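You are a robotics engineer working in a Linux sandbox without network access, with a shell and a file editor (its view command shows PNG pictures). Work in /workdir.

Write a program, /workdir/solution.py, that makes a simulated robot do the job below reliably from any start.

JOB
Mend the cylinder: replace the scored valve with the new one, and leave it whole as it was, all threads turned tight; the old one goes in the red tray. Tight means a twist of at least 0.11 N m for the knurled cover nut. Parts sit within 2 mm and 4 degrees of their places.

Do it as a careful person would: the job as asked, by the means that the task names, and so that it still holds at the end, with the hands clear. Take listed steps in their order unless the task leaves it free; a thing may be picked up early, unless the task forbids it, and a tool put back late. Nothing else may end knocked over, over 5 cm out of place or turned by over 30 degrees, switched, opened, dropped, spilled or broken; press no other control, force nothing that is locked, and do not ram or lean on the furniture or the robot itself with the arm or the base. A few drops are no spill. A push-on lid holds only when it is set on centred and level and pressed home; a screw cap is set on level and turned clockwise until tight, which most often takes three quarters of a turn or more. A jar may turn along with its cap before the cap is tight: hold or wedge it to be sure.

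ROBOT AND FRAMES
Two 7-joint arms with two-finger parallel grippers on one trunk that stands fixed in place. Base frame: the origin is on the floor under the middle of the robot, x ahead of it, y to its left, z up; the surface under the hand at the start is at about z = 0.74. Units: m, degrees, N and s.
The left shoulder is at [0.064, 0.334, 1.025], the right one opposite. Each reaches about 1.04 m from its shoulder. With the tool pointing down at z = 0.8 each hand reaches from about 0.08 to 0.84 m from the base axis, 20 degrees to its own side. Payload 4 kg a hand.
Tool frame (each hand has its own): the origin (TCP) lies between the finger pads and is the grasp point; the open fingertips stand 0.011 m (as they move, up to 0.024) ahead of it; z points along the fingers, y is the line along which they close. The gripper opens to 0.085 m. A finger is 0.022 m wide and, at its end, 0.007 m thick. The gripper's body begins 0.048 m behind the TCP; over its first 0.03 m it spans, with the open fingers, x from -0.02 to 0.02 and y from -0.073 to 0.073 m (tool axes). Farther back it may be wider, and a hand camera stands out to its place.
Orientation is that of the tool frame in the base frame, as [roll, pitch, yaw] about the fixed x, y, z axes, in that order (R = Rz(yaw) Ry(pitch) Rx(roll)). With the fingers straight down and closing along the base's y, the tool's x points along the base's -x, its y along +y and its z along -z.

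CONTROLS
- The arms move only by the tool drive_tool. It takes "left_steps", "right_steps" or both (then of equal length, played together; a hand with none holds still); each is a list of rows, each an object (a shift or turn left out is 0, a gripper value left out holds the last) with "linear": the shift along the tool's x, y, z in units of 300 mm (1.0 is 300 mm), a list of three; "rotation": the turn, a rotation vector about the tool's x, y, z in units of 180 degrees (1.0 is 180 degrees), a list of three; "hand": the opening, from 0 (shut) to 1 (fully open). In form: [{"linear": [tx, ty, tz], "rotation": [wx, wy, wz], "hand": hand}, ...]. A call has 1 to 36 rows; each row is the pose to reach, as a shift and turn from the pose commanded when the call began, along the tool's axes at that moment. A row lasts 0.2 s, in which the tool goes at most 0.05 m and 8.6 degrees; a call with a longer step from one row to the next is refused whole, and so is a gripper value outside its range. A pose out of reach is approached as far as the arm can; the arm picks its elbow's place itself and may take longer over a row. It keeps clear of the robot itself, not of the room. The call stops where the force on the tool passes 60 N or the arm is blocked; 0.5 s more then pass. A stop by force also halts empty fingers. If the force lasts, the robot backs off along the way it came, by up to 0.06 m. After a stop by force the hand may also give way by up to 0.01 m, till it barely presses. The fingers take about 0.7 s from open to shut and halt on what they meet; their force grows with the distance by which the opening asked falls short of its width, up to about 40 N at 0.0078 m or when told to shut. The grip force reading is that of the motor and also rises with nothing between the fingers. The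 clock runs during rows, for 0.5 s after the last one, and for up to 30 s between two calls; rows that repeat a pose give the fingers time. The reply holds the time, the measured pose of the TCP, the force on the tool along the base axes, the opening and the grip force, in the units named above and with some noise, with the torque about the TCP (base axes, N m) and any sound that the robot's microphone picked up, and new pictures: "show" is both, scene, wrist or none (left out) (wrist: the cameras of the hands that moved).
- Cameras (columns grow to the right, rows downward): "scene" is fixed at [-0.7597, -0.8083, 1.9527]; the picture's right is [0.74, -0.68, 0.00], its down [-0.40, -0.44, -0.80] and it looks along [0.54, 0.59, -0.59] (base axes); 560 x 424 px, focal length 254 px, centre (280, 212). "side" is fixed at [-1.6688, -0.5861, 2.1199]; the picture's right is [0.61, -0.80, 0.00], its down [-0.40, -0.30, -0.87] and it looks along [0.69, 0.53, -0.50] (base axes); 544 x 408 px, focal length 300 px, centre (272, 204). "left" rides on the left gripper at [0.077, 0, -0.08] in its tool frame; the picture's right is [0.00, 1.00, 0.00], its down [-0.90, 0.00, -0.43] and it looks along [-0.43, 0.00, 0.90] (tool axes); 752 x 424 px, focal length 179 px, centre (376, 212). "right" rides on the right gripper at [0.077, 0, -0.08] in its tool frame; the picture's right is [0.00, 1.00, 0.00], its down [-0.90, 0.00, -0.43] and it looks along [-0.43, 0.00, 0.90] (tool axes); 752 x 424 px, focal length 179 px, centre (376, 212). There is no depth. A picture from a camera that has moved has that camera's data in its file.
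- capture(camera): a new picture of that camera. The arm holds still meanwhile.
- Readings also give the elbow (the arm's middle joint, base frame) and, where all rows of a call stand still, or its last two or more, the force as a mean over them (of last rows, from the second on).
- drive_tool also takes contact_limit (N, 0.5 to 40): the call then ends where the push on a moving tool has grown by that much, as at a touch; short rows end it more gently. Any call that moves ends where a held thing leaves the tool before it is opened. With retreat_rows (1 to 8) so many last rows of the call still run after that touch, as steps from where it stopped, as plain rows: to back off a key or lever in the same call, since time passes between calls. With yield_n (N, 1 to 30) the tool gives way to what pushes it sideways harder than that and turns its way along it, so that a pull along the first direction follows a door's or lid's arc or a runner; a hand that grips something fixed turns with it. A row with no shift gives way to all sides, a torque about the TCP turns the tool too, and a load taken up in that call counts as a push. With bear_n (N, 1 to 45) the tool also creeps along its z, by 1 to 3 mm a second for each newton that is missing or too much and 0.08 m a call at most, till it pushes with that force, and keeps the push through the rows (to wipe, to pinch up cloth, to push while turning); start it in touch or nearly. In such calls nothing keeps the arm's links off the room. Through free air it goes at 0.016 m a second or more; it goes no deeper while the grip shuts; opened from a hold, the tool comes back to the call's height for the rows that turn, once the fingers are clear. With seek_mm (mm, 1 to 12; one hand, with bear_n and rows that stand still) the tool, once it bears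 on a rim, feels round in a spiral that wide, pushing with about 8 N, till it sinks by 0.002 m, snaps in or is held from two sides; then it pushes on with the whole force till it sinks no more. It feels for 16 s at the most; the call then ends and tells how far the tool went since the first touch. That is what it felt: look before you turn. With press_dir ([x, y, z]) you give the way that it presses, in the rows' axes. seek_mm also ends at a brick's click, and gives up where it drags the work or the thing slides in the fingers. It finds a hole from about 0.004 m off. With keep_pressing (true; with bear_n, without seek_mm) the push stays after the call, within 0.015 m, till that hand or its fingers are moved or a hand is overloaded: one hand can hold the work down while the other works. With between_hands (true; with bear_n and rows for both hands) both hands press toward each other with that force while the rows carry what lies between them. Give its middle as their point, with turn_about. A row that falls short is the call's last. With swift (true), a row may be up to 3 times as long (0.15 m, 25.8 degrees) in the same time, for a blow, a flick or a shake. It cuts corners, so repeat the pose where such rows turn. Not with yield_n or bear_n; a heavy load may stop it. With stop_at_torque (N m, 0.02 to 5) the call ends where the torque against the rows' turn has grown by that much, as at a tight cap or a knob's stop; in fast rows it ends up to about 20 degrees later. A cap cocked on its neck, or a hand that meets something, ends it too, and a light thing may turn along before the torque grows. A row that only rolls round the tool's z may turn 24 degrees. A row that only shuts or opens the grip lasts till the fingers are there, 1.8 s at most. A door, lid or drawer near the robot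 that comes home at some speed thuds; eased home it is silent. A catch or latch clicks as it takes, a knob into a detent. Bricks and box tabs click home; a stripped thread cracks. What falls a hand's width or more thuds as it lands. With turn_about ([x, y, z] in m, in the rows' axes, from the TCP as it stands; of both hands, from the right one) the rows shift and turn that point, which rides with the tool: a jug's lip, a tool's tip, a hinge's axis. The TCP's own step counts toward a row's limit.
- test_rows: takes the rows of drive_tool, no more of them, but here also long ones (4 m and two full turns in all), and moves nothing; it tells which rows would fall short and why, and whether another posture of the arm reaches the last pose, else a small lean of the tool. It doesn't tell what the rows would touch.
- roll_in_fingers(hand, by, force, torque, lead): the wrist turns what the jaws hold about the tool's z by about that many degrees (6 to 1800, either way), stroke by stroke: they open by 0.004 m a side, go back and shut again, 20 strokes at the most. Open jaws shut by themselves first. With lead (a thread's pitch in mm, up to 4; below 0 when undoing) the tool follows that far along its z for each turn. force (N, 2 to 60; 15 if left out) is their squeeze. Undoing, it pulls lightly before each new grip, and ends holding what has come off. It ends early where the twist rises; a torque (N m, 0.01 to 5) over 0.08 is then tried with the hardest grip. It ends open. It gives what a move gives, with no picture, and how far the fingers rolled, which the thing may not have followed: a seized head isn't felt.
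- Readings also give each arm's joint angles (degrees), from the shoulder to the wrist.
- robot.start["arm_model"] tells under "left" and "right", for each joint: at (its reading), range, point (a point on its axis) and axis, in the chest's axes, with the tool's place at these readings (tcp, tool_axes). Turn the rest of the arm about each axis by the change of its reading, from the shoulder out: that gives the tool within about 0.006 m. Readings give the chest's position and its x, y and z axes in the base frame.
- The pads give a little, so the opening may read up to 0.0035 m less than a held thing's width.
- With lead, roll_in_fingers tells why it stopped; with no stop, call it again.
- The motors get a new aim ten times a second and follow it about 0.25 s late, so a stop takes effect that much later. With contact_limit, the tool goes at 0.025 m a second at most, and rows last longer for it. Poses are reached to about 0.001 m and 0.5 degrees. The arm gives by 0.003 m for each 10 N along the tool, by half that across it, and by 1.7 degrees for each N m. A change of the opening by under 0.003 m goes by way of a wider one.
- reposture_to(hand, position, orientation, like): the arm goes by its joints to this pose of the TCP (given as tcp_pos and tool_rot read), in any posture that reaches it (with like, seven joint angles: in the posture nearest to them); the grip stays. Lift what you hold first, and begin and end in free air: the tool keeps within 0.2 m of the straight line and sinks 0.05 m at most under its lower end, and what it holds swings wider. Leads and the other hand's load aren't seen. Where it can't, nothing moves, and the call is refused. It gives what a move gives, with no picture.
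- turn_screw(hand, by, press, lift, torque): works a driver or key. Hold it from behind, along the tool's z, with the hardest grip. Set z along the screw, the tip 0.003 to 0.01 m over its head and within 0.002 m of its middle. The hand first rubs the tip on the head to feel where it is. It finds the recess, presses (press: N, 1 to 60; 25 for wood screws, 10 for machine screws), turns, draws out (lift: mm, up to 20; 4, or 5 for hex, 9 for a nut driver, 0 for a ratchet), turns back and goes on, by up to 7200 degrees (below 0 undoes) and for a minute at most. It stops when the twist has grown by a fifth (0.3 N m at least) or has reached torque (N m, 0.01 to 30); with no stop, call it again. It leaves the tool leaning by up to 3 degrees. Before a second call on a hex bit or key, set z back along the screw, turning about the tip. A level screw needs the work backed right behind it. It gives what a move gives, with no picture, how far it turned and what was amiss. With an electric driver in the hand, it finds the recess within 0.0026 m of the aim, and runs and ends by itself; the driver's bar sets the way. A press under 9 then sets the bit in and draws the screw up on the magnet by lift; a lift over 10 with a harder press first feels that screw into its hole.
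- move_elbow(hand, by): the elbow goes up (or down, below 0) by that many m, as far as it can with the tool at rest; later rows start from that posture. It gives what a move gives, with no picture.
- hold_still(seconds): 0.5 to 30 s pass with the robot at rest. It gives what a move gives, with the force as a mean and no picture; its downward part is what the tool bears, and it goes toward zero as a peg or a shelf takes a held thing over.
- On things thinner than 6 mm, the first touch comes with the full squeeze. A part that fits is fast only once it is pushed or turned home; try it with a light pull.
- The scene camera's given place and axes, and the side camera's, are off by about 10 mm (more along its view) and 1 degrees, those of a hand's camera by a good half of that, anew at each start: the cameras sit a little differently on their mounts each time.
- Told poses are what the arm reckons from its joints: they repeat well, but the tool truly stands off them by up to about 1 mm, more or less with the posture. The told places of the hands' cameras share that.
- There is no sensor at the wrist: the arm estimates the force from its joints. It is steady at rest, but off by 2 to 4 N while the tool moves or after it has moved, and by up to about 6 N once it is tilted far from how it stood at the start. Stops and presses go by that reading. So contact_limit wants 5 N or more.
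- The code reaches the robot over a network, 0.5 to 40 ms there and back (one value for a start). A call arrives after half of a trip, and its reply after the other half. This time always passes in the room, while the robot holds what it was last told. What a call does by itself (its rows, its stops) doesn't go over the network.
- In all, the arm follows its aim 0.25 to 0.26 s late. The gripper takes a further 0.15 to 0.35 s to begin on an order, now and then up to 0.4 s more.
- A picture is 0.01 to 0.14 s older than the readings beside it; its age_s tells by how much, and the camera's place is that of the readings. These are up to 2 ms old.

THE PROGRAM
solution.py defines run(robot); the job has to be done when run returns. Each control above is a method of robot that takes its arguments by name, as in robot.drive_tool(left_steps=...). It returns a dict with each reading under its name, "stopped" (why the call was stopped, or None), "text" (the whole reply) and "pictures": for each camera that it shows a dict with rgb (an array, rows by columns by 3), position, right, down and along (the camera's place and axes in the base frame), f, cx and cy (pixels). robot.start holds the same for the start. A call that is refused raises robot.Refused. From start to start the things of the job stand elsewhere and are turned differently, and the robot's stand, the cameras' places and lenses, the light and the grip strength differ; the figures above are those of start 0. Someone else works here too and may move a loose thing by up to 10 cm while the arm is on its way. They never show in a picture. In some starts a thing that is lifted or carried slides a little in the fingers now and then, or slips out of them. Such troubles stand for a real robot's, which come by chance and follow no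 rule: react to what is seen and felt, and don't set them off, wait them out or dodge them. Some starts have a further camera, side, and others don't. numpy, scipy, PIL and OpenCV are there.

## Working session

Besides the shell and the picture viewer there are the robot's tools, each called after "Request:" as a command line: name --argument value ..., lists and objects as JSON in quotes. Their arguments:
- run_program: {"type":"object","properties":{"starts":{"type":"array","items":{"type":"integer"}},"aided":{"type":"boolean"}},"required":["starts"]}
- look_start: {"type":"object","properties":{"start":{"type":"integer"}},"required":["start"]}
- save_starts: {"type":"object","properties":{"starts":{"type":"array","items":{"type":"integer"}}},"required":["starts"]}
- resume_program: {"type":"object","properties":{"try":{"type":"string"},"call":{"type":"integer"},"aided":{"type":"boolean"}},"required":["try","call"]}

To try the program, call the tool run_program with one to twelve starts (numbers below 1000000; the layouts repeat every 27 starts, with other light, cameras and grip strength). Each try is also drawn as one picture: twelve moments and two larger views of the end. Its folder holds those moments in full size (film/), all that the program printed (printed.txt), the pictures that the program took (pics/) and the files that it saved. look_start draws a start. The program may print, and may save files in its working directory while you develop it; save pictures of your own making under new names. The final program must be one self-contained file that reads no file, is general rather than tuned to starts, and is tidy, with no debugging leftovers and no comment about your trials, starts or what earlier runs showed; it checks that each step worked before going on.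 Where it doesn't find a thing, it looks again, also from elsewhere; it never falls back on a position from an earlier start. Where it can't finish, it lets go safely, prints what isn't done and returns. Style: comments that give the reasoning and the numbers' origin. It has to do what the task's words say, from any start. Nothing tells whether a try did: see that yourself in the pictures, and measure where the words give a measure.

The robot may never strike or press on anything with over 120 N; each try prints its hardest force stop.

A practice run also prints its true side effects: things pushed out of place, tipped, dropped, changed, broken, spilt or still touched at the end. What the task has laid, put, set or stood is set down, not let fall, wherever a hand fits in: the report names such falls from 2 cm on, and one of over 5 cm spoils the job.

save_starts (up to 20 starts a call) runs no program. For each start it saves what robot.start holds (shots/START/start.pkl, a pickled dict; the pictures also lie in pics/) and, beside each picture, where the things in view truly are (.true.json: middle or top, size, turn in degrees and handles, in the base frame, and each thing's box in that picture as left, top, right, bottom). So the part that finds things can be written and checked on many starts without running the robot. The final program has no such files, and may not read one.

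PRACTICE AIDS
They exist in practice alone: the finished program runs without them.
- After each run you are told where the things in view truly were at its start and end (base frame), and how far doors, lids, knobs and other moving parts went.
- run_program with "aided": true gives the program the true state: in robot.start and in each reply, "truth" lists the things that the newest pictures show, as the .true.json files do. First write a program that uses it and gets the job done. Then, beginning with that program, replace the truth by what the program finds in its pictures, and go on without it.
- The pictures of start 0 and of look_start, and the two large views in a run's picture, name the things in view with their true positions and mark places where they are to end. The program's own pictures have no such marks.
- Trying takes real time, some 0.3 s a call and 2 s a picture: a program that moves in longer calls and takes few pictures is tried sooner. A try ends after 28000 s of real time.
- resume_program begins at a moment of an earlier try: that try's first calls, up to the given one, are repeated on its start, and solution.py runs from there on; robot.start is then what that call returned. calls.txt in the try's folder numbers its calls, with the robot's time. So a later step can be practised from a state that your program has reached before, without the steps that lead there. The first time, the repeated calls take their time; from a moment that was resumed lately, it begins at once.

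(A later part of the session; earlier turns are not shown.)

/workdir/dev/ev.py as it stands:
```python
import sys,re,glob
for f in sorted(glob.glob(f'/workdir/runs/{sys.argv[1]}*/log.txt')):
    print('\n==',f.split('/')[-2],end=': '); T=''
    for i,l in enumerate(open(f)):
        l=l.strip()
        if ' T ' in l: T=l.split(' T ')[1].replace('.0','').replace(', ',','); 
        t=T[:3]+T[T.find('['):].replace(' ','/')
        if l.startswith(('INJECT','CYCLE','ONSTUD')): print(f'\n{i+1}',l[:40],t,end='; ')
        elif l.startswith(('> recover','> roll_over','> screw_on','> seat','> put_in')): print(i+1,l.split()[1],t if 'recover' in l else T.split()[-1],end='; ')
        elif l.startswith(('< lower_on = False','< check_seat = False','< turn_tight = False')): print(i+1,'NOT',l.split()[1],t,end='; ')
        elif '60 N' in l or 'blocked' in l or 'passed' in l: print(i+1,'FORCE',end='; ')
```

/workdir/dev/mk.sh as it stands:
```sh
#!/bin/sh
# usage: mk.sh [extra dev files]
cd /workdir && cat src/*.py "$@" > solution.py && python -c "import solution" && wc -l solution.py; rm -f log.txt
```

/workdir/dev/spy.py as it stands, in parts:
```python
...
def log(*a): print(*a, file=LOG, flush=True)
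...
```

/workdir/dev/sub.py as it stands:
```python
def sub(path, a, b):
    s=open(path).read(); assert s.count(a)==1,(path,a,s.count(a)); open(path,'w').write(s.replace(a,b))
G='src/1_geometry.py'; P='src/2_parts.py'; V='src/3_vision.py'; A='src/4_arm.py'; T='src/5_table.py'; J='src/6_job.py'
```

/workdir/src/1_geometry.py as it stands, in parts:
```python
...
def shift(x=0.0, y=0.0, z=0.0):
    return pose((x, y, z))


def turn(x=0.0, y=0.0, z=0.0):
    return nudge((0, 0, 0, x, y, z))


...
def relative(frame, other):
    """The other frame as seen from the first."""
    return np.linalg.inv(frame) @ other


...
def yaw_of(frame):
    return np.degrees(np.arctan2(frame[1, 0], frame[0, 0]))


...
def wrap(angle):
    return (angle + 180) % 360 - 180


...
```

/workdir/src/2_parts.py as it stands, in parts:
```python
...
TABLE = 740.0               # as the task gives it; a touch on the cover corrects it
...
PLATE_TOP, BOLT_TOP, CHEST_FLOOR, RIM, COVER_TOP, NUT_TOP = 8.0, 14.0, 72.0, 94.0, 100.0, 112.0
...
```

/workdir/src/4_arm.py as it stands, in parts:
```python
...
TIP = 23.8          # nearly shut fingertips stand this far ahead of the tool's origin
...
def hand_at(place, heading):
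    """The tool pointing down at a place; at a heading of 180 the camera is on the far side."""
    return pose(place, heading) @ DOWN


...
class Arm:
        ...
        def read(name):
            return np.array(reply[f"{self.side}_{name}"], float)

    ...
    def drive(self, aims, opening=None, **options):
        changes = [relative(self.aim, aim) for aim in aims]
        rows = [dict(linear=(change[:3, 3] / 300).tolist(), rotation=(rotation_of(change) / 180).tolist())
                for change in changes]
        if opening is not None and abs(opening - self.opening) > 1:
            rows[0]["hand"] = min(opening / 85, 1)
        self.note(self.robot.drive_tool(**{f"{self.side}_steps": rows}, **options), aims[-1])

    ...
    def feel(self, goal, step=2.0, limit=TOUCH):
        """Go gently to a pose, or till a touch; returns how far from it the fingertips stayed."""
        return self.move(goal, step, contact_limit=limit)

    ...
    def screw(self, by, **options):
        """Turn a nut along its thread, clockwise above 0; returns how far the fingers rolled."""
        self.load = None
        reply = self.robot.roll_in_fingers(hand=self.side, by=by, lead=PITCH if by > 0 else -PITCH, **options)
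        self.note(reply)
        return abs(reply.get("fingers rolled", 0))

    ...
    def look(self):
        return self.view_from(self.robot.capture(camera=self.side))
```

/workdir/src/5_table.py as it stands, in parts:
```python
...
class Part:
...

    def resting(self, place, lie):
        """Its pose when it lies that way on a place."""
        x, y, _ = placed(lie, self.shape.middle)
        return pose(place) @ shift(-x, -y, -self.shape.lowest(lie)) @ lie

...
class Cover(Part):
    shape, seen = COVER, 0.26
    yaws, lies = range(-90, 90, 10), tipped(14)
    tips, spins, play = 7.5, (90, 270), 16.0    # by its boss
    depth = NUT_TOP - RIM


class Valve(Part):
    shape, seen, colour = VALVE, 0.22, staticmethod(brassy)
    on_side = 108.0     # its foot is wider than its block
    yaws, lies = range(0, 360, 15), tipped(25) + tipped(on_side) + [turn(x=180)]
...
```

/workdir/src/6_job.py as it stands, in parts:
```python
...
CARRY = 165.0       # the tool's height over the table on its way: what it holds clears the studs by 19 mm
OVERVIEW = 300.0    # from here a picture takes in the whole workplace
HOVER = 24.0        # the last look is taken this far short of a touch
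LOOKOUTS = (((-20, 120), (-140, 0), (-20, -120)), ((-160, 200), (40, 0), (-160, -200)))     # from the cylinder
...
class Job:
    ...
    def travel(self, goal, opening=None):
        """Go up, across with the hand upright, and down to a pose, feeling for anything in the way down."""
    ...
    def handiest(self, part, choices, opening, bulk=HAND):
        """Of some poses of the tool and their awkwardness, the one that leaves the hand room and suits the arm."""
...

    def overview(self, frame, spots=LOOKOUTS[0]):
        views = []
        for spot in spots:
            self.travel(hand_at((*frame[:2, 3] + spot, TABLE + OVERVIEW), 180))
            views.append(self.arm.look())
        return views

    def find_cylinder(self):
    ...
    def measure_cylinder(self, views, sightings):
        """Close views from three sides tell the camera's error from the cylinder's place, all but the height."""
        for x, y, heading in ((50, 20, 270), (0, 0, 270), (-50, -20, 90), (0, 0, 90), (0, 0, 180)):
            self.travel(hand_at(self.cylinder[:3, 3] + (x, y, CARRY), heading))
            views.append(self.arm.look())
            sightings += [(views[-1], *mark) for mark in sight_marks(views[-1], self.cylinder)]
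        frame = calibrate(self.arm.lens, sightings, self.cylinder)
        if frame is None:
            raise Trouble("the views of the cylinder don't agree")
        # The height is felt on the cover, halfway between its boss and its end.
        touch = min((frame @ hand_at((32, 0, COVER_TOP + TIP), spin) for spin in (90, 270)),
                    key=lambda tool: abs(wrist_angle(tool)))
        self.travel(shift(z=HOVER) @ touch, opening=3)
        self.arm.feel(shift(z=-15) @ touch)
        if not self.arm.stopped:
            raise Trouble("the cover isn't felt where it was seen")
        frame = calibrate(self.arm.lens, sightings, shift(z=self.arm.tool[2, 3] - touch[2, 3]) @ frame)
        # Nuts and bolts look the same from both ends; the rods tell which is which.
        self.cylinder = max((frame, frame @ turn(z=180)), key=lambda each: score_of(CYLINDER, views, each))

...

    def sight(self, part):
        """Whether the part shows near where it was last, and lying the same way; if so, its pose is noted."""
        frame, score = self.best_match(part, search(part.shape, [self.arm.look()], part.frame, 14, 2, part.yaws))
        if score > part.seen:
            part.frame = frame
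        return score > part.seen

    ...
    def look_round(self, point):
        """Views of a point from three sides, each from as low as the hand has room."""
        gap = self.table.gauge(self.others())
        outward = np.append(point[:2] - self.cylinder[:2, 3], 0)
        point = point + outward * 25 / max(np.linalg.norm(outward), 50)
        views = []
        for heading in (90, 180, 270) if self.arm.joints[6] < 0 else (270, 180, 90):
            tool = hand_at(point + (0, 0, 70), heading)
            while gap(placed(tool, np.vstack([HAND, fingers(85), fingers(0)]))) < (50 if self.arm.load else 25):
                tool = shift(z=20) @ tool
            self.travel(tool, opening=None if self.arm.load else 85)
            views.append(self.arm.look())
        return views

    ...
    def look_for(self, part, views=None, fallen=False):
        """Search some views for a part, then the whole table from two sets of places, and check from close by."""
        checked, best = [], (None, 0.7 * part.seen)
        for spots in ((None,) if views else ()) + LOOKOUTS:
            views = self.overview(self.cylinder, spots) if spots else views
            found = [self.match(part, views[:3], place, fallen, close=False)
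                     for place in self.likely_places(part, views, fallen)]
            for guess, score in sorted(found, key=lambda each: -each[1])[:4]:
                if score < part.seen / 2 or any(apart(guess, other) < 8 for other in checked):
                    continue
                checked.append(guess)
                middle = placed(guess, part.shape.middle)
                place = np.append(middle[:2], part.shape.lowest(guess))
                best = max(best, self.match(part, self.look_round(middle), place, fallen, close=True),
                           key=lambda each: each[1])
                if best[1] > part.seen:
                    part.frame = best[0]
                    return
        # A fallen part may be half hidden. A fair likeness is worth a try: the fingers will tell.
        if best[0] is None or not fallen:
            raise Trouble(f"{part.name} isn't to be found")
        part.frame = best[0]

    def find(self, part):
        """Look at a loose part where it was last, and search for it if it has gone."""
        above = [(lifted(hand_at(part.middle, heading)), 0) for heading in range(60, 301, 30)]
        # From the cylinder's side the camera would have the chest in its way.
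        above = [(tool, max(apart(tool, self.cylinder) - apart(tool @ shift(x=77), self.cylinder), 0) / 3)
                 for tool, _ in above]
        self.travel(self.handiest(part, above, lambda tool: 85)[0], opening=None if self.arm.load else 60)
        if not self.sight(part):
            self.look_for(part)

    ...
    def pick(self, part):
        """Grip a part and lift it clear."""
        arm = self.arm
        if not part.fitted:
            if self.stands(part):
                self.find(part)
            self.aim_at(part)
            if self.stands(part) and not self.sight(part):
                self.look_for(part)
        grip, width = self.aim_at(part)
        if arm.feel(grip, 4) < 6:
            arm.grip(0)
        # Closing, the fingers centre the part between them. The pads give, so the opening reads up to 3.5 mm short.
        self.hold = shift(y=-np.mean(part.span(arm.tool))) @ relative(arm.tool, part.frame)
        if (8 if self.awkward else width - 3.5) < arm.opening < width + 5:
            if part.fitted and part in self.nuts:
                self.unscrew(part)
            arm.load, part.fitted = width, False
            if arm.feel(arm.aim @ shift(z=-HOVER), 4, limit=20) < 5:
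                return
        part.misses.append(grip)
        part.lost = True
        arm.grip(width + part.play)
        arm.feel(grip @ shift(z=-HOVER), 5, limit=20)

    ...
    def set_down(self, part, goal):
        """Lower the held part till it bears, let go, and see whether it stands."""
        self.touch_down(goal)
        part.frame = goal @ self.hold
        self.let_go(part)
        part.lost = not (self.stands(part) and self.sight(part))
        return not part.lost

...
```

Request:
run_program --starts '[0,1,3,4,6,7,8,9,10,11,15,21]' --aided true

```text
start 0: the program ran to its end; ended at 2331 s after 399 calls; force stops 0; side effects: none; picture: runs/016_start0/film.png
truly, at the start (base frame, m): new valve middle [0.555, -0.319, 0.75], turned -166.0 degrees; steam chest cover middle [0.55, -0.47, 0.847], turned -90.0 degrees; knurled cover nut middle [0.517, -0.428, 0.846], turned -90.0 degrees; knurled cover nut middle [0.584, -0.428, 0.846], turned -90.0 degrees; knurled cover nut middle [0.517, -0.511, 0.846], turned -90.0 degrees; knurled cover nut middle [0.584, -0.511, 0.846], turned -90.0 degrees; worn tray top [0.521, -0.608, 0.744], turned 180.0 degrees; red tray middle [0.521, -0.608, 0.751], turned 180.0 degrees; ashpan middle [0.531, -0.104, 0.766], turned -90.0 degrees
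truly, at the end (base frame, m): new valve middle [0.551, -0.475, 0.822], turned -90.0 degrees; steam chest cover middle [0.551, -0.47, 0.847], turned -90.0 degrees; knurled cover nut middle [0.517, -0.428, 0.846], turned -109.0 degrees; knurled cover nut middle [0.584, -0.428, 0.846], turned -115.0 degrees; knurled cover nut middle [0.517, -0.511, 0.846], turned -65.0 degrees; knurled cover nut middle [0.584, -0.511, 0.846], turned -86.0 degrees; scored valve middle [0.519, -0.609, 0.754], turned -166.0 degrees; worn tray top [0.521, -0.608, 0.744], turned 180.0 degrees; red tray middle [0.521, -0.608, 0.751], turned 180.0 degrees; firebar middle [0.474, 0.3, 0.761], turned -90.0 degrees; firebar middle [0.496, 0.3, 0.761], turned -90.0 degrees; firebar middle [0.518, 0.3, 0.761], turned -90.0 degrees; firebar middle [0.54, 0.3, 0.761], turned -90.0 degrees; firebar middle [0.562, 0.3, 0.761], turned -90.0 degrees; steam chest leaflet middle [0.824, -0.522, 0.873], turned -105.0 degrees; firebar rest middle [0.551, 0.3, 0.752], turned -90.0 degrees
Done: the new valve is fitted, the four nuts are tight, and the scored valve is in the red tray.

start 1: the program ran to its end; ended at 2738 s after 418 calls; force stops 0; side effects: none; picture: runs/016_start1/film.png
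truly, at the start (base frame, m): new valve middle [0.638, -0.381, 0.75], turned -145.0 degrees; steam chest cover middle [0.6, -0.52, 0.847], turned -90.0 degrees; knurled cover nut middle [0.566, -0.478, 0.846], turned -90.0 degrees; knurled cover nut middle [0.633, -0.479, 0.846], turned -90.0 degrees; knurled cover nut middle [0.567, -0.561, 0.846], turned -90.0 degrees; knurled cover nut middle [0.634, -0.562, 0.846], turned -90.0 degrees; worn tray top [0.474, -0.549, 0.744], turned -169.0 degrees; red tray middle [0.474, -0.549, 0.751], turned -169.0 degrees; steam chest leaflet middle [0.81, -0.527, 0.873], turned -86.0 degrees
truly, at the end (base frame, m): new valve middle [0.6, -0.525, 0.822], turned -90.0 degrees; steam chest cover middle [0.6, -0.52, 0.847], turned -90.0 degrees; knurled cover nut middle [0.566, -0.478, 0.846], turned -101.0 degrees; knurled cover nut middle [0.633, -0.478, 0.846], turned -35.0 degrees; knurled cover nut middle [0.566, -0.561, 0.846], turned -164.0 degrees; knurled cover nut middle [0.634, -0.562, 0.846], turned -84.0 degrees; scored valve middle [0.473, -0.551, 0.754], turned -105.0 degrees; worn tray top [0.474, -0.549, 0.744], turned -169.0 degrees; red tray middle [0.474, -0.549, 0.751], turned -169.0 degrees; firebar middle [0.524, 0.25, 0.761], turned -90.0 degrees; firebar middle [0.546, 0.25, 0.761], turned -90.0 degrees; firebar middle [0.568, 0.25, 0.761], turned -90.0 degrees; firebar middle [0.59, 0.25, 0.761], turned -90.0 degrees; steam chest leaflet middle [0.81, -0.527, 0.873], turned -86.0 degrees; firebar middle [0.612, 0.25, 0.761], turned -90.0 degrees; firebar rest middle [0.601, 0.25, 0.752], turned -90.0 degrees
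The scored valve has slipped from the fingers.
Done: the new valve is fitted, the four nuts are tight, and the scored valve is in the red tray.

start 3: the program ran to its end; ended at 2522 s after 431 calls; force stops 0; side effects: none; picture: runs/016_start3/film.png
truly, at the start (base frame, m): new valve middle [0.532, -0.282, 0.75], turned -38.0 degrees; steam chest cover middle [0.55, -0.47, 0.847], turned -90.0 degrees; knurled cover nut middle [0.517, -0.428, 0.846], turned -90.0 degrees; knurled cover nut middle [0.584, -0.428, 0.846], turned -90.0 degrees; knurled cover nut middle [0.517, -0.511, 0.846], turned -90.0 degrees; knurled cover nut middle [0.584, -0.511, 0.846], turned -90.0 degrees; worn tray top [0.431, -0.475, 0.744], turned -87.0 degrees; ashpan middle [0.531, -0.104, 0.766], turned -90.0 degrees; copper fire ring middle [0.683, -0.1, 0.752], turned -90.0 degrees; red tray middle [0.431, -0.475, 0.751], turned -87.0 degrees; steel fire arch middle [0.666, 0.078, 0.763], turned 0.0 degrees; damper middle [0.661, 0.172, 0.754], turned -90.0 degrees; steam chest leaflet middle [0.806, -0.523, 0.873], turned -74.0 degrees; grate leaflet middle [0.885, 0.1, 0.873], turned -90.0 degrees
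truly, at the end (base frame, m): new valve middle [0.55, -0.475, 0.822], turned -90.0 degrees; steam chest cover middle [0.55, -0.47, 0.847], turned -90.0 degrees; knurled cover nut middle [0.517, -0.428, 0.846], turned -16.0 degrees; knurled cover nut middle [0.584, -0.428, 0.846], turned 157.0 degrees; knurled cover nut middle [0.517, -0.511, 0.846], turned -62.0 degrees; knurled cover nut middle [0.584, -0.511, 0.846], turned 152.0 degrees; scored valve middle [0.431, -0.476, 0.754], turned -90.0 degrees; worn tray top [0.431, -0.475, 0.744], turned -87.0 degrees; red tray middle [0.431, -0.475, 0.751], turned -87.0 degrees; firebar middle [0.474, 0.3, 0.761], turned -90.0 degrees; firebar middle [0.496, 0.3, 0.761], turned -90.0 degrees; firebar middle [0.518, 0.3, 0.761], turned -90.0 degrees; firebar middle [0.54, 0.3, 0.761], turned -90.0 degrees; firebar middle [0.562, 0.3, 0.761], turned -90.0 degrees; firebar rest middle [0.551, 0.3, 0.752], turned -90.0 degrees; steam chest leaflet middle [0.806, -0.523, 0.873], turned -74.0 degrees
Done: the new valve is fitted, the four nuts are tight, and the scored valve is in the red tray.

start 4: the program ran to its end; ended at 2433 s after 485 calls; force stops 0; side effects: none; picture: runs/016_start4/film.png
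truly, at the start (base frame, m): new valve middle [0.654, -0.315, 0.75], turned 71.0 degrees; steam chest cover middle [0.55, -0.47, 0.847], turned -90.0 degrees; knurled cover nut middle [0.517, -0.428, 0.846], turned -90.0 degrees; knurled cover nut middle [0.584, -0.428, 0.846], turned -90.0 degrees; knurled cover nut middle [0.517, -0.511, 0.846], turned -90.0 degrees; knurled cover nut middle [0.584, -0.511, 0.846], turned -90.0 degrees; worn tray top [0.523, -0.606, 0.744], turned -177.0 degrees; ashpan middle [0.531, -0.104, 0.766], turned -90.0 degrees; red tray middle [0.523, -0.606, 0.751], turned -177.0 degrees; copper fire ring middle [0.683, -0.1, 0.752], turned -90.0 degrees; steel fire arch middle [0.666, 0.078, 0.763], turned 0.0 degrees
truly, at the end (base frame, m): new valve middle [0.55, -0.475, 0.822], turned -90.0 degrees; steam chest cover middle [0.551, -0.47, 0.847], turned -90.0 degrees; knurled cover nut middle [0.517, -0.428, 0.846], turned -113.0 degrees; knurled cover nut middle [0.584, -0.428, 0.846], turned -50.0 degrees; knurled cover nut middle [0.517, -0.511, 0.846], turned -70.0 degrees; knurled cover nut middle [0.584, -0.511, 0.846], turned -96.0 degrees; scored valve middle [0.524, -0.61, 0.754], turned -75.0 degrees; worn tray top [0.523, -0.606, 0.744], turned -177.0 degrees; red tray middle [0.523, -0.606, 0.751], turned -177.0 degrees; firebar middle [0.474, 0.3, 0.761], turned -90.0 degrees; firebar middle [0.496, 0.3, 0.761], turned -90.0 degrees; firebar middle [0.518, 0.3, 0.761], turned -90.0 degrees; firebar middle [0.54, 0.3, 0.761], turned -90.0 degrees; firebar middle [0.562, 0.3, 0.761], turned -90.0 degrees; firebar rest middle [0.551, 0.3, 0.752], turned -90.0 degrees; steam chest leaflet middle [0.838, -0.445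, 0.873], turned -99.0 degrees
Done: the new valve is fitted, the four nuts are tight, and the scored valve is in the red tray.

start 6: the program ran to its end; ended at 2299 s after 395 calls; force stops 0; side effects: none; picture: runs/016_start6/film.png
truly, at the start (base frame, m): new valve middle [0.406, -0.558, 0.75], turned -174.0 degrees; steam chest cover middle [0.6, -0.47, 0.847], turned -90.0 degrees; knurled cover nut middle [0.567, -0.428, 0.846], turned -90.0 degrees; knurled cover nut middle [0.634, -0.428, 0.846], turned -90.0 degrees; knurled cover nut middle [0.567, -0.511, 0.846], turned -90.0 degrees; knurled cover nut middle [0.634, -0.511, 0.846], turned -90.0 degrees; worn tray top [0.627, -0.605, 0.744], turned -165.0 degrees; red tray middle [0.627, -0.605, 0.751], turned -165.0 degrees; ashpan middle [0.581, -0.104, 0.766], turned -90.0 degrees; steam chest leaflet middle [0.848, -0.452, 0.873], turned -86.0 degrees
truly, at the end (base frame, m): new valve middle [0.601, -0.476, 0.822], turned -91.0 degrees; steam chest cover middle [0.601, -0.47, 0.847], turned -90.0 degrees; knurled cover nut middle [0.567, -0.428, 0.846], turned -102.0 degrees; knurled cover nut middle [0.634, -0.428, 0.846], turned -120.0 degrees; knurled cover nut middle [0.567, -0.511, 0.846], turned -68.0 degrees; knurled cover nut middle [0.634, -0.511, 0.846], turned -117.0 degrees; scored valve middle [0.628, -0.609, 0.754], turned -75.0 degrees; worn tray top [0.627, -0.605, 0.744], turned -165.0 degrees; red tray middle [0.627, -0.605, 0.751], turned -165.0 degrees; steam chest leaflet middle [0.848, -0.452, 0.873], turned -86.0 degrees; firebar middle [0.524, 0.3, 0.761], turned -90.0 degrees; firebar middle [0.546, 0.3, 0.761], turned -90.0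 degrees; firebar middle [0.568, 0.3, 0.761], turned -90.0 degrees; firebar middle [0.59, 0.3, 0.761], turned -90.0 degrees; firebar middle [0.612, 0.3, 0.761], turned -90.0 degrees; firebar rest middle [0.601, 0.3, 0.752], turned -90.0 degrees
Done: the new valve is fitted, the four nuts are tight, and the scored valve is in the red tray.

start 7: the program ran to its end; ended at 2330 s after 400 calls; force stops 0; side effects: none; picture: runs/016_start7/film.png
truly, at the start (base frame, m): new valve middle [0.501, -0.343, 0.75], turned 32.0 degrees; steam chest cover middle [0.55, -0.47, 0.847], turned -90.0 degrees; knurled cover nut middle [0.516, -0.428, 0.846], turned -90.0 degrees; knurled cover nut middle [0.583, -0.429, 0.846], turned -90.0 degrees; knurled cover nut middle [0.517, -0.511, 0.846], turned -90.0 degrees; knurled cover nut middle [0.584, -0.512, 0.846], turned -90.0 degrees; worn tray top [0.477, -0.595, 0.744], turned 149.0 degrees; ashpan middle [0.531, -0.104, 0.766], turned -90.0 degrees; copper fire ring middle [0.683, -0.1, 0.752], turned -90.0 degrees; steel fire arch middle [0.666, 0.078, 0.763], turned 0.0 degrees; red tray middle [0.477, -0.595, 0.751], turned 149.0 degrees; damper middle [0.661, 0.171, 0.754], turned -90.0 degrees; grate leaflet middle [0.885, 0.1, 0.873], turned -90.0 degrees
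truly, at the end (base frame, m): new valve middle [0.55, -0.475, 0.822], turned -90.0 degrees; steam chest cover middle [0.55, -0.47, 0.847], turned -90.0 degrees; knurled cover nut middle [0.516, -0.428, 0.846], turned -104.0 degrees; knurled cover nut middle [0.583, -0.429, 0.846], turned -176.0 degrees; knurled cover nut middle [0.516, -0.512, 0.846], turned -107.0 degrees; knurled cover nut middle [0.584, -0.512, 0.846], turned -44.0 degrees; scored valve middle [0.476, -0.597, 0.754], turned -90.0 degrees; worn tray top [0.477, -0.595, 0.744], turned 149.0 degrees; red tray middle [0.477, -0.595, 0.751], turned 149.0 degrees; firebar middle [0.474, 0.3, 0.761], turned -90.0 degrees; firebar middle [0.496, 0.3, 0.761], turned -90.0 degrees; firebar middle [0.518, 0.3, 0.761], turned -90.0 degrees; firebar middle [0.54, 0.3, 0.761], turned -90.0 degrees; firebar middle [0.562, 0.3, 0.761], turned -90.0 degrees; firebar rest middle [0.551, 0.3, 0.752], turned -90.0 degrees; steam chest leaflet middle [0.814, -0.571, 0.873], turned -81.0 degrees
Done: the new valve is fitted, the four nuts are tight, and the scored valve is in the red tray.

start 8: the program ran to its end; ended at 66 s after 39 calls; force stops 0; side effects: none; picture: runs/016_start8/film.png
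truly, at the start (base frame, m): new valve middle [0.644, -0.336, 0.75], turned -136.0 degrees; steam chest cover middle [0.65, -0.47, 0.847], turned -90.0 degrees; knurled cover nut middle [0.617, -0.428, 0.846], turned -90.0 degrees; knurled cover nut middle [0.684, -0.428, 0.846], turned -90.0 degrees; knurled cover nut middle [0.617, -0.511, 0.846], turned -90.0 degrees; knurled cover nut middle [0.684, -0.511, 0.846], turned -90.0 degrees; worn tray top [0.645, -0.645, 0.744], turned -90.0 degrees; red tray middle [0.645, -0.645, 0.751], turned -90.0 degrees; ashpan middle [0.631, -0.104, 0.766], turned -90.0 degrees
truly, at the end (base frame, m): new valve middle [0.644, -0.336, 0.75], turned -136.0 degrees; steam chest cover middle [0.65, -0.47, 0.847], turned -90.0 degrees; knurled cover nut middle [0.617, -0.428, 0.846], turned -90.0 degrees; knurled cover nut middle [0.684, -0.428, 0.846], turned -90.0 degrees; knurled cover nut middle [0.617, -0.511, 0.846], turned -90.0 degrees; knurled cover nut middle [0.684, -0.511, 0.846], turned -90.0 degrees; worn tray top [0.645, -0.645, 0.744], turned -90.0 degrees; red tray middle [0.645, -0.645, 0.751], turned -90.0 degrees; firebar middle [0.574, 0.3, 0.761], turned -90.0 degrees; firebar middle [0.596, 0.3, 0.761], turned -90.0 degrees; steam chest leaflet middle [0.959, -0.503, 0.873], turned -90.0 degrees; firebar middle [0.618, 0.3, 0.761], turned -90.0 degrees; firebar middle [0.64, 0.3, 0.761], turned -90.0 degrees; firebar middle [0.662, 0.3, 0.761], turned -90.0 degrees; firebar rest middle [0.651, 0.3, 0.752], turned -90.0 degrees
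Stopped: the hand doesn't get to where it is needed. Not done: find the cylinder, the red tray and the new valve; take off nut 1; take off nut 2; take off nut 3; take off nut 4; take off the cover; put the scored valve in the red tray; fit the new valve; put the cover back; screw on nut 1; screw on nut 2; screw on nut 3; screw on nut 4; tighten nut 1; tighten nut 2; tighten nut 3; tighten nut 4; see that the scored valve is still in the red tray.

start 9: the program ran to its end; ended at 2629 s after 599 calls; force stops 0; side effects: none; picture: runs/016_start9/film.png
truly, at the start (base frame, m): new valve middle [0.39, -0.331, 0.75], turned 42.0 degrees; steam chest cover middle [0.55, -0.47, 0.847], turned -90.0 degrees; knurled cover nut middle [0.516, -0.428, 0.846], turned -90.0 degrees; knurled cover nut middle [0.583, -0.429, 0.846], turned -90.0 degrees; knurled cover nut middle [0.517, -0.511, 0.846], turned -90.0 degrees; knurled cover nut middle [0.584, -0.512, 0.846], turned -90.0 degrees; worn tray top [0.545, -0.645, 0.744], turned -90.0 degrees; red tray middle [0.545, -0.645, 0.751], turned -90.0 degrees; ashpan middle [0.531, -0.104, 0.766], turned -90.0 degrees
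truly, at the end (base frame, m): new valve middle [0.55, -0.475, 0.822], turned -90.0 degrees; steam chest cover middle [0.551, -0.47, 0.847], turned -90.0 degrees; knurled cover nut middle [0.516, -0.428, 0.846], turned 164.0 degrees; knurled cover nut middle [0.583, -0.429, 0.846], turned -108.0 degrees; knurled cover nut middle [0.516, -0.512, 0.846], turned -19.0 degrees; knurled cover nut middle [0.584, -0.512, 0.846], turned -50.0 degrees; scored valve middle [0.546, -0.65, 0.754], turned -75.0 degrees; worn tray top [0.545, -0.645, 0.744], turned -90.0 degrees; red tray middle [0.545, -0.645, 0.751], turned -90.0 degrees; firebar middle [0.474, 0.3, 0.761], turned -90.0 degrees; firebar middle [0.496, 0.3, 0.761], turned -90.0 degrees; firebar middle [0.518, 0.3, 0.761], turned -90.0 degrees; firebar middle [0.54, 0.3, 0.761], turned -90.0 degrees; firebar middle [0.562, 0.3, 0.761], turned -90.0 degrees; firebar rest middle [0.551, 0.3, 0.752], turned -90.0 degrees; damper middle [0.661, 0.171, 0.754], turned -90.0 degrees
Nut 2 has slipped from the fingers.
Done: the new valve is fitted, the four nuts are tight, and the scored valve is in the red tray.

start 10: the program ran to its end; ended at 2394 s after 420 calls; force stops 0; side effects: none; picture: runs/016_start10/film.png
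truly, at the start (base frame, m): new valve middle [0.568, -0.314, 0.75], turned 12.0 degrees; steam chest cover middle [0.55, -0.47, 0.847], turned -90.0 degrees; knurled cover nut middle [0.517, -0.428, 0.846], turned -90.0 degrees; knurled cover nut middle [0.584, -0.428, 0.846], turned -90.0 degrees; knurled cover nut middle [0.517, -0.511, 0.846], turned -90.0 degrees; knurled cover nut middle [0.584, -0.511, 0.846], turned -90.0 degrees; worn tray top [0.545, -0.645, 0.744], turned -90.0 degrees; ashpan middle [0.531, -0.104, 0.766], turned -90.0 degrees
truly, at the end (base frame, m): new valve middle [0.55, -0.475, 0.822], turned -90.0 degrees; steam chest cover middle [0.55, -0.47, 0.847], turned 90.0 degrees; knurled cover nut middle [0.517, -0.428, 0.846], turned -120.0 degrees; knurled cover nut middle [0.584, -0.428, 0.846], turned -111.0 degrees; knurled cover nut middle [0.517, -0.511, 0.846], turned -67.0 degrees; knurled cover nut middle [0.584, -0.511, 0.846], turned -95.0 degrees; scored valve middle [0.545, -0.645, 0.754], turned -180.0 degrees; worn tray top [0.545, -0.645, 0.744], turned -90.0 degrees; red tray middle [0.545, -0.645, 0.751], turned -90.0 degrees; firebar middle [0.474, 0.3, 0.761], turned -90.0 degrees; firebar middle [0.496, 0.3, 0.761], turned -90.0 degrees; firebar middle [0.518, 0.3, 0.761], turned -90.0 degrees; firebar middle [0.54, 0.3, 0.761], turned -90.0 degrees; firebar middle [0.562, 0.3, 0.761], turned -90.0 degrees; firebar rest middle [0.551, 0.3, 0.752], turned -90.0 degrees; steam chest leaflet middle [0.829, -0.412, 0.873], turned -89.0 degrees
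Done: the new valve is fitted, the four nuts are tight, and the scored valve is in the red tray.

start 11: the program ran to its end; ended at 2315 s after 411 calls; force stops 0; side effects: none; picture: runs/016_start11/film.png
truly, at the start (base frame, m): new valve middle [0.32, -0.547, 0.75], turned 50.0 degrees; steam chest cover middle [0.55, -0.47, 0.847], turned -90.0 degrees; knurled cover nut middle [0.517, -0.428, 0.846], turned -90.0 degrees; knurled cover nut middle [0.584, -0.428, 0.846], turned -90.0 degrees; knurled cover nut middle [0.517, -0.511, 0.846], turned -90.0 degrees; knurled cover nut middle [0.584, -0.511, 0.846], turned -90.0 degrees; worn tray top [0.682, -0.523, 0.744], turned -10.0 degrees; ashpan middle [0.531, -0.104, 0.766], turned -90.0 degrees
truly, at the end (base frame, m): new valve middle [0.55, -0.475, 0.822], turned -90.0 degrees; steam chest cover middle [0.551, -0.47, 0.847], turned -90.0 degrees; knurled cover nut middle [0.517, -0.428, 0.846], turned -106.0 degrees; knurled cover nut middle [0.584, -0.428, 0.846], turned 136.0 degrees; knurled cover nut middle [0.517, -0.511, 0.846], turned -67.0 degrees; knurled cover nut middle [0.584, -0.511, 0.846], turned -139.0 degrees; scored valve middle [0.682, -0.528, 0.754], turned -75.0 degrees; worn tray top [0.682, -0.523, 0.744], turned -10.0 degrees; red tray middle [0.682, -0.523, 0.751], turned -10.0 degrees; steam chest leaflet middle [0.881, -0.44, 0.873], turned -90.0 degrees; firebar middle [0.474, 0.3, 0.761], turned -90.0 degrees; firebar middle [0.496, 0.3, 0.761], turned -90.0 degrees; firebar middle [0.518, 0.3, 0.761], turned -90.0 degrees; firebar middle [0.54, 0.3, 0.761], turned -90.0 degrees; firebar middle [0.562, 0.3, 0.761], turned -90.0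 degrees; firebar rest middle [0.551, 0.3, 0.752], turned -90.0 degrees
Done: the new valve is fitted, the four nuts are tight, and the scored valve is in the red tray.

start 15: the program ran to its end; ended at 2449 s after 481 calls; force stops 0; side effects: none; picture: runs/016_start15/film.png
truly, at the start (base frame, m): new valve middle [0.461, -0.298, 0.75], turned -91.0 degrees; steam chest cover middle [0.55, -0.47, 0.847], turned -90.0 degrees; knurled cover nut middle [0.516, -0.428, 0.846], turned -90.0 degrees; knurled cover nut middle [0.583, -0.429, 0.846], turned -90.0 degrees; knurled cover nut middle [0.517, -0.511, 0.846], turned -90.0 degrees; knurled cover nut middle [0.584, -0.512, 0.846], turned -90.0 degrees; worn tray top [0.424, -0.528, 0.744], turned 12.0 degrees; red tray middle [0.424, -0.528, 0.751], turned 12.0 degrees; ashpan middle [0.531, -0.104, 0.766], turned -90.0 degrees
truly, at the end (base frame, m): new valve middle [0.55, -0.475, 0.822], turned -90.0 degrees; steam chest cover middle [0.55, -0.47, 0.847], turned -90.0 degrees; knurled cover nut middle [0.516, -0.428, 0.846], turned -102.0 degrees; knurled cover nut middle [0.584, -0.428, 0.846], turned -25.0 degrees; knurled cover nut middle [0.517, -0.511, 0.846], turned 159.0 degrees; knurled cover nut middle [0.584, -0.511, 0.846], turned -52.0 degrees; scored valve middle [0.424, -0.53, 0.754], turned -90.0 degrees; worn tray top [0.424, -0.528, 0.744], turned 12.0 degrees; red tray middle [0.424, -0.528, 0.751], turned 12.0 degrees; firebar middle [0.474, 0.3, 0.761], turned -90.0 degrees; firebar middle [0.496, 0.3, 0.761], turned -90.0 degrees; firebar middle [0.518, 0.3, 0.761], turned -90.0 degrees; firebar middle [0.54, 0.3, 0.761], turned -90.0 degrees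; firebar middle [0.562, 0.3, 0.761], turned -90.0 degrees; firebar rest middle [0.551, 0.3, 0.752], turned -90.0 degrees; damper middle [0.661, 0.171, 0.754], turned -90.0 degrees
Done: the new valve is fitted, the four nuts are tight, and the scored valve is in the red tray.

start 21: the program ran to its end; ended at 2373 s after 438 calls; force stops 0; side effects: none; picture: runs/016_start21/film.png
truly, at the start (base frame, m): new valve middle [0.434, -0.305, 0.75], turned 18.0 degrees; steam chest cover middle [0.55, -0.47, 0.847], turned -90.0 degrees; knurled cover nut middle [0.516, -0.428, 0.846], turned -90.0 degrees; knurled cover nut middle [0.583, -0.429, 0.846], turned -90.0 degrees; knurled cover nut middle [0.517, -0.511, 0.846], turned -90.0 degrees; knurled cover nut middle [0.584, -0.512, 0.846], turned -90.0 degrees; worn tray top [0.415, -0.508, 0.744], turned -91.0 degrees; red tray middle [0.415, -0.508, 0.751], turned -91.0 degrees; steam chest leaflet middle [0.763, -0.604, 0.873], turned -85.0 degrees; ashpan middle [0.531, -0.104, 0.766], turned -90.0 degrees
truly, at the end (base frame, m): new valve middle [0.551, -0.475, 0.822], turned -90.0 degrees; steam chest cover middle [0.551, -0.47, 0.847], turned -90.0 degrees; knurled cover nut middle [0.516, -0.428, 0.846], turned 128.0 degrees; knurled cover nut middle [0.583, -0.428, 0.846], turned -95.0 degrees; knurled cover nut middle [0.516, -0.512, 0.846], turned -8.0 degrees; knurled cover nut middle [0.584, -0.512, 0.846], turned -66.0 degrees; scored valve middle [0.416, -0.51, 0.754], turned -90.0 degrees; worn tray top [0.415, -0.508, 0.744], turned -91.0 degrees; red tray middle [0.415, -0.508, 0.751], turned -91.0 degrees; firebar middle [0.474, 0.3, 0.761], turned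 -90.0 degrees; firebar middle [0.496, 0.3, 0.761], turned -90.0 degrees; firebar middle [0.518, 0.3, 0.761], turned -90.0 degrees; firebar middle [0.54, 0.3, 0.761], turned -90.0 degrees; firebar middle [0.562, 0.3, 0.761], turned -90.0 degrees; firebar rest middle [0.551, 0.3, 0.752], turned -90.0 degrees; steam chest leaflet middle [0.763, -0.604, 0.873], turned -85.0 degrees
Nut 4 has slipped from the fingers.
Done: the new valve is fitted, the four nuts are tight, and the scored valve is in the red tray.
```

```bash
cd /workdir; cp -r src old/src_v3; tail -8 runs/016_start8/log.txt | cut -c1-260; python dev/ev.py 016 | sed -E 's/[0-9]+ (screw_on|seat|put_in_tray) [0-9]+; //g'; echo; grep -c "> look_for" runs/016*/log.txt; for r in 016_start3 016_start1; do echo $r; grep "roll_ by=[37]\|> screw_on\|> tighten" runs/$r/log.txt | sed -E 's/.*by=([0-9]+).* t ([0-9.]+) \[[^]]* ([0-9.]+)\] \[.*E -?[0-9]+ -?[0-9]+ +([0-9-]+)(.{0,60}).*T knurled \[.*, ([0-9.]+)\] (\S+).*/\4 z\6 y\7 \5/' | sed -E 's/ +/ /g; s/\.0//g; s/stopped.*(rose to the torque|too hard|grew|rose).*/\1/' | tr '\n' '|' | sed 's/| >/\n>/g'; echo; done
```

```text
    > travel <645.1 -668.6 1021.2 y90.0 t180.0>
     #35 drive right_=8 t 57.5 [650.1, -436.3, 1021.1] [-180.0, 0.1, 0.1] F [0.1, 0.8, -2.4] Mz 0.01 w 2.2 0.0 j 2.2 11.2 E 340 -382     T steam [650.0, -470.0, 847.0] -90.0 0
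     #36 drive right_=13 t 60.4 [644.0, -656.6, 1019.5] [-180.0, 0.0, 85.6] F [0.8, 0.4, -2.8] Mz 0.22 w 85.1 0.1 j -8.9 114.7 E 388 -522     T knurled [617.0, -511.0, 846.0] -90.0 0
     #37 drive right_=5 contac=8.0 t 64.2 [643.0, -663.7, 1020.2] [179.4, -0.1, 88.4] F [-1.0, 1.9, -1.4] Mz 0.08 w 85.1 0.0 j -16.9 118.1 E 387 -527     T knurled [617.0, -511.0, 846.0] -90.0 0
 > stand_clear 
  #38 drive right_=1 t 64.9 [643.0, -663.8, 1020.2] [179.4, -0.1, 88.4] F [-1.3, 2.0, -0.9] Mz 0.06 w 85.1 0.1 j -16.9 118.1 E 387 -527     T knurled [617.0, -511.0, 846.0] -90.0 0
  #39 drive right_=3 t 65.7 [642.1, -663.5, 1024.1] [179.3, 0.2, 88.4] F [0.7, 2.2, -0.9] Mz -0.1 w 85.1 0.0 j -16.8 118.1 E 386 -526     T knurled [617.0, -511.0, 846.0] -90.0 0
cpu 5.182124018

== 016_start0: 
== 016_start1: 318 recover knu[556,-648,746]/-157/0; 807 NOT turn_tight knu[634,-562,846]/-84/0; 834 NOT turn_tight knu[566,-478,846]/-97/0; 
== 016_start10: 
== 016_start11: 
== 016_start15: 
== 016_start21: 718 recover knu[516,-428,846]/136/0; 
== 016_start3: 866 NOT turn_tight knu[584,-428,846]/157/0; 
== 016_start4: 
== 016_start6: 
== 016_start7: 
== 016_start8: 
== 016_start9: 180 recover knu[517,-511,846]/-90/0; 
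runs/016_start0/log.txt:2
runs/016_start1/log.txt:3
runs/016_start10/log.txt:3
runs/016_start11/log.txt:2
runs/016_start15/log.txt:3
runs/016_start21/log.txt:3
runs/016_start3/log.txt:3
runs/016_start4/log.txt:3
runs/016_start6/log.txt:2
runs/016_start7/log.txt:2
runs/016_start8/log.txt:1
runs/016_start9/log.txt:4
016_start3
 > screw_on nut 1|360 z851 y177  |720 z849 y177  |720 z847 y177  |373 z846 y160  the twist at the wrist rose to the torque asked for |2 z846 y153  the twist at the wrist rose to the torque asked for 
> screw_on nut 2|360 z851 y7  |720 z849 y6  |720 z847 y2  |345 z846 y-8  the twist at the wrist rose to the torque asked for |2 z846 y-11  the twist at the wrist rose to the torque asked for 
> screw_on nut 3|360 z851 y-33  |720 z849 y-21  |720 z847 y-20  |399 z846 y-58  the twist at the wrist rose to the torque asked for |2 z846 y-61  the twist at the wrist rose to the torque asked for 
> screw_on nut 4|360 z851 y-169  |720 z849 y-155  |720 z847 y-155  |405 z846 y167  the twist at the wrist rose to the torque asked for |2 z846 y164  the twist at the wrist rose to the torque asked for 
> tighten nut 1|2 z846 y153  the twist at the wrist rose to the torque asked for |1 z846 y152  the twist at the wrist rose to the torque asked for 
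> tighten nut 2|22 z846 y-15  the twist at the wrist rose to the torque asked for |2 z846 y-16  the twist at the wrist rose to the torque asked for 
> tighten nut 3|2 z846 y-61  the twist at the wrist rose to the torque asked for |91 z846 y-62  the twist at the wrist rose to the torque asked for |2 z846 y-63  the twist at the wrist rose to the torque asked for 
> tighten nut 4|520 z846 y159  |174 z846 y158  the twist at the wrist rose to the torque asked for |173 z846 y157  the twist at the wrist rose to the torque asked for |104 z846 y157  the twist at the wrist rose to the torque asked for |2 z846 y157  the twist at the wrist rose to the torque asked for |
016_start1
 > screw_on nut 1|360 z851 y-55  |720 z849 y-56  |720 z847 y-56  |366 z846 y-74  the twist at the wrist rose to the torque asked for |2 z846 y-77  the twist at the wrist rose to the torque asked for 
> screw_on nut 2|360 z851 y-69  |720 z849 y-70  |720 z847 y-70  |378 z846 y-87  the twist at the wrist rose to the torque asked for |2 z846 y-88  the twist at the wrist rose to the torque asked for 
> screw_on nut 3|360 z851 y-135  |720 z849 y-135  |720 z847 y-135  |384 z846 y-161  the twist at the wrist rose to the torque asked for |2 z846 y-163  the twist at the wrist rose to the torque asked for 
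> screw_on nut 4|360 z851 y-14  |720 z849 y-14  |720 z847 y-14  |366 z846 y-33  the twist at the wrist rose to the torque asked for |2 z846 y-34  the twist at the wrist rose to the torque asked for 
> tighten nut 1|39 z846 y-77  the twist at the wrist rose to the torque asked for |67 z846 y-79  the twist at the wrist rose to the torque asked for |154 z846 y-80  the twist at the wrist rose to the torque asked for |176 z846 y-82  the twist at the wrist rose to the torque asked for |176 z846 y-83  the twist at the wrist rose to the torque asked for |114 z846 y-84  the twist at the wrist rose to the torque asked for |2 z846 y-84  the twist at the wrist rose to the torque asked for |38 z846 y-84  the twist at the wrist rose to the torque asked for 
> tighten nut 2|2 z846 y-91  the twist at the wrist rose to the torque asked for |577 z846 y-96  the twist at the wrist rose to the torque asked for |181 z846 y-97  the twist at the wrist rose to the torque asked for |0 z846 y-97  the twist at the wrist rose to the torque asked for |72 z846 y-98  the twist at the wrist rose to the torque asked for |339 z846 y-100  |45 z846 y-101  the twist at the wrist rose to the torque asked for |2 z846 y-101  the twist at the wrist rose to the torque asked for 
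> tighten nut 3|11 z846 y-164  the twist at the wrist rose to the torque asked for |2 z846 y-164  the twist at the wrist rose to the torque asked for 
> tighten nut 4|2 z846 y-35  the twist at the wrist rose to the torque asked for |2 z846 y-35  the twist at the wrist rose to the torque asked for |
```

```bash
cd /workdir && for s in 10 15 3 4 9 1 21; do echo == $s; awk '/> look_for/{c++} c>=3 && /> look_for/{print NR, $0; print "   before:", t; p=1} / T /{split($0,a," T "); t=a[2]} p && /> (aim_at|best_way|pick)/{print NR, "   after:", t, m; p=0} /< match/{split($0,b,"="); m=b[2]}' runs/016_start$s/log.txt | sed -E 's/ +/ /g' | cut -c1-200; done; grep -n "steam" runs/016_start10/log.txt | grep capture | sed -E 's/ +/ /g' | cut -c1-100; grep -n "> set_down the cover" runs/016_start10/log.txt
```

```text
== 10
440 > look_for the cover
 before: knurled [422.0, -514.0, 746.0] -68.0 0
490 after: steam [313.0, -606.0, 753.0] -111.0 0 [<312.9 -606.1 740.4 y69.0 t0.0> 0.51] (0.4s)
== 15
492 > look_for nut 1
 before: knurled [462.0, -384.0, 746.0] -51.0 0
544 after: knurled [462.0, -384.0, 746.0] -51.0 0 [<461.1 -384.5 739.4 y4.6 t0.0> 0.62] (0.0s)
== 3
387 > look_for the new valve
 before: knurled [506.0, -342.0, 746.0] 8.0 0
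434 after: new [604.0, -266.0, 750.0] -37.0 0 [<602.0 -264.7 739.9 y-37.3 t0.0> 0.39] (0.3s)
== 4
706 > look_for nut 4
 before: knurled [472.0, -441.0, 746.0] -78.0 0
755 after: knurled [517.0, -428.0, 846.0] -108.0 0 [<471.6 -440.9 740.4 y-25.7 t0.0> 0.53] (0.0s)
== 9
201 > look_for nut 2 [V V V]
 before: knurled [443.0, -426.0, 746.0] -109.0 0
231 after: knurled [443.0, -426.0, 746.0] -109.0 0 [<443.2 -424.9 740.1 y20.2 t0.0> 0.62] (0.4s)
335 > look_for nut 2
 before: knurled [492.0, -371.0, 746.0] -132.0 0
385 after: knurled [492.0, -371.0, 746.0] -132.0 0 [<492.2 -370.2 740.1 y-34.0 t0.0> 0.63] (0.0s)
== 1
336 > look_for the scored valve [V V V]
 before: scored [600.0, -525.0, 822.0] -90.0 0
379 after: scored [600.0, -525.0, 822.0] -90.0 0 [<599.1 -523.0 811.7 y-89.1 t0.0> 0.42] (4.8s)
== 21
737 > look_for nut 4 [V V V]
 before: knurled [516.0, -428.0, 846.0] 136.0 0
765 after: knurled [554.0, -334.0, 746.0] -66.0 0 [<553.8 -333.7 740.2 y79.9 t0.0> 0.58] (0.6s)
38: #21 capture T steam [550.0, -470.0, 847.0] -90.0 0
48: #27 capture T steam [550.0, -470.0, 847.0] -90.0 0
52: #29 capture T steam [550.0, -470.0, 847.0] -90.0 0
297: #148 capture T steam [410.0, -606.0, 886.0] -105.0 0
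308: #154 capture T steam [411.0, -606.0, 753.0] -105.0 0
426: #202 capture T steam [411.0, -606.0, 753.0] -105.0 0
475: #227 capture T steam [313.0, -606.0, 753.0] -111.0 0
481: #232 capture T steam [313.0, -606.0, 753.0] -111.0 0
487: #237 capture T steam [313.0, -606.0, 753.0] -111.0 0
512: #252 capture T steam [550.0, -470.0, 879.0] 90.0 0
522: #257 capture T steam [550.0, -470.0, 847.0] 90.0 0
298:   > set_down the cover <410.1 -605.8 771.6 y-14.9 t179.8>
```

```bash
cd /workdir && python - <<'E'
exec(open('dev/sub.py').read())
sub(J,'''    def overview(self, frame, spots=LOOKOUTS[0]):
        views = []
        for spot in spots:
            self.travel(hand_at((*frame[:2, 3] + spot, TABLE + OVERVIEW), 180))
            views.append(self.arm.look())
        return views
''','''    def look_from(self, tool, opening=None):
        """A view from a pose of the tool, or from as near to it as the hand gets."""
        with contextlib.suppress(Blocked):
            self.travel(tool, None if self.arm.load else opening)
        return self.arm.look()

    def overview(self, frame, spots=LOOKOUTS[0]):
        return [self.look_from(hand_at((*frame[:2, 3] + spot, TABLE + OVERVIEW), 180)) for spot in spots]
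''')
sub(J,'''            self.travel(hand_at(self.cylinder[:3, 3] + (x, y, CARRY), heading))
            views.append(self.arm.look())
''','''            views.append(self.look_from(hand_at(self.cylinder[:3, 3] + (x, y, CARRY), heading)))
''')
sub(J,'''            self.travel(tool, opening=None if self.arm.load else 85)
            views.append(self.arm.look())
''','''            views.append(self.look_from(tool, opening=85))
''')
sub(J,'''        self.travel(self.handiest(part, above, lambda tool: 85)[0], opening=None if self.arm.load else 60)
        if not self.sight(part):
''','''        if not self.sight(part, self.look_from(self.handiest(part, above, lambda tool: 85)[0], opening=60)):
''')
sub(J,'''    def sight(self, part):''','''    def sight(self, part, view):''')
sub(J,'''[self.arm.look()], part.frame, 14, 2''','''[view], part.frame, 14, 2''')
sub(J,'''and not self.sight(part):''','''and not self.sight(part, arm.look()):''')
sub(J,'''and self.sight(part))''','''and self.sight(part, self.arm.look()))''')
sub(J,'''                    part.frame = best[0]
                    return
''','''                    part.found_at(best[0])
                    return
''')
sub(J,'''        part.frame = best[0]
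''','''        part.found_at(best[0])
''')
sub(T,'''    def resting(self, place, lie):''','''    def found_at(self, frame):
        self.frame = frame

    def resting(self, place, lie):''')
sub(T,'''    depth = NUT_TOP - RIM
''','''    depth = NUT_TOP - RIM

    def found_at(self, frame):
        # It looks the same from both ends. To go back the way it was, it is taken to have turned the least.
        self.frame = min((frame, frame @ turn(z=180)), key=lambda each: abs(yaw_of(relative(self.frame, each))))
''')
E
cat > dev/s_torque.py <<'E'
def steps(job):
    arm = job.arm
    def yaw(nut):
        r = job.robot.last; t = min((t for t in r['truth'] if 'knurled' in t['name'] and 'centre' in t and 'goal' not in t['name']), key=lambda t: np.linalg.norm(np.array(t['centre'][:2]) * 1000 - nut.home[:2, 3])); return t['yaw']
    def mz():
        out = []
        for k in range(2): arm.drive([arm.aim] * 2); out.append(job.robot.last['right_moment'][2])
        return np.mean(out)
    def go(nut):
        grip = hand_at(nut.home[:3, 3] + (0, 0, TIP + 4), 170); job.travel(shift(z=HOVER) @ grip, opening=24); arm.feel(grip, 4)
    def twist(nut, sign, n, tag):
        go(nut); y0 = yaw(nut); arm.grip(0); m0 = mz(); out = []; F = job.robot.last['right_gripper_force']
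        for k in range(n):
            arm.drive([arm.aim @ turn(z=sign * (1.5 if k < 6 else 4))] * 3); out.append((yaw(nut) - y0, mz()))
        arm.grip(24); m1 = mz()
        log('RES', tag, f'F{F} y{y0} m0 {m0-m1:.2f}:', ' '.join(f'{wrap(a):.0f}/{abs(m - m1)*100:.0f}' for a, m in out), 'end', wrap(yaw(nut) - y0))
    def roll(nut, by, **kw):
        y0 = yaw(nut); r = arm.screw(by, **kw); log('RES roll', by, kw, 'rolled', r, 'nut', wrap(yaw(nut) - y0), 'y', yaw(nut), arm.stopped[:50])
    def test():
        a, b, c, d = job.nuts
        twist(a, 1, 12, 'orig cw')
        go(b); roll(b, -90, force=40); roll(b, 720, torque=0.17); roll(b, 720, torque=0.17); twist(b, 1, 7, 'two.17 cw')
        go(c); roll(c, -90, force=40); roll(c, 720, torque=0.17)
        for k in range(3): roll(c, 90, torque=0.17, force=60)
        twist(c, -1, 12, 'f60 ccw')
        go(d); roll(d, -90, force=40); roll(d, 720, torque=0.17); twist(d, 1, 7, 'one.17 cw')
    return [('survey', job.survey), ('t', test)]
Job.steps = steps
E
grep -h "hand=0\|right_=1 " runs/016_start*/log.txt >/dev/null; for f in runs/016*/log.txt; do echo -n "$f "; grep "right_=1 " $f | grep -o "w 1[45]\.[0-9] [0-9.]*" | head -1; done; dev/mk.sh dev/spy.py dev/s_torque.py
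```

```text
runs/016_start0/log.txt w 15.6 40.1
runs/016_start1/log.txt w 15.6 23.8
runs/016_start10/log.txt w 15.6 36.9
runs/016_start11/log.txt w 15.2 44.0
runs/016_start15/log.txt w 15.6 39.0
runs/016_start21/log.txt w 15.1 42.6
runs/016_start3/log.txt w 15.6 28.4
runs/016_start4/log.txt w 15.1 40.6
runs/016_start6/log.txt w 15.2 39.8
runs/016_start7/log.txt w 15.0 37.8
runs/016_start8/log.txt runs/016_start9/log.txt w 15.6 30.0
1389 solution.py
```

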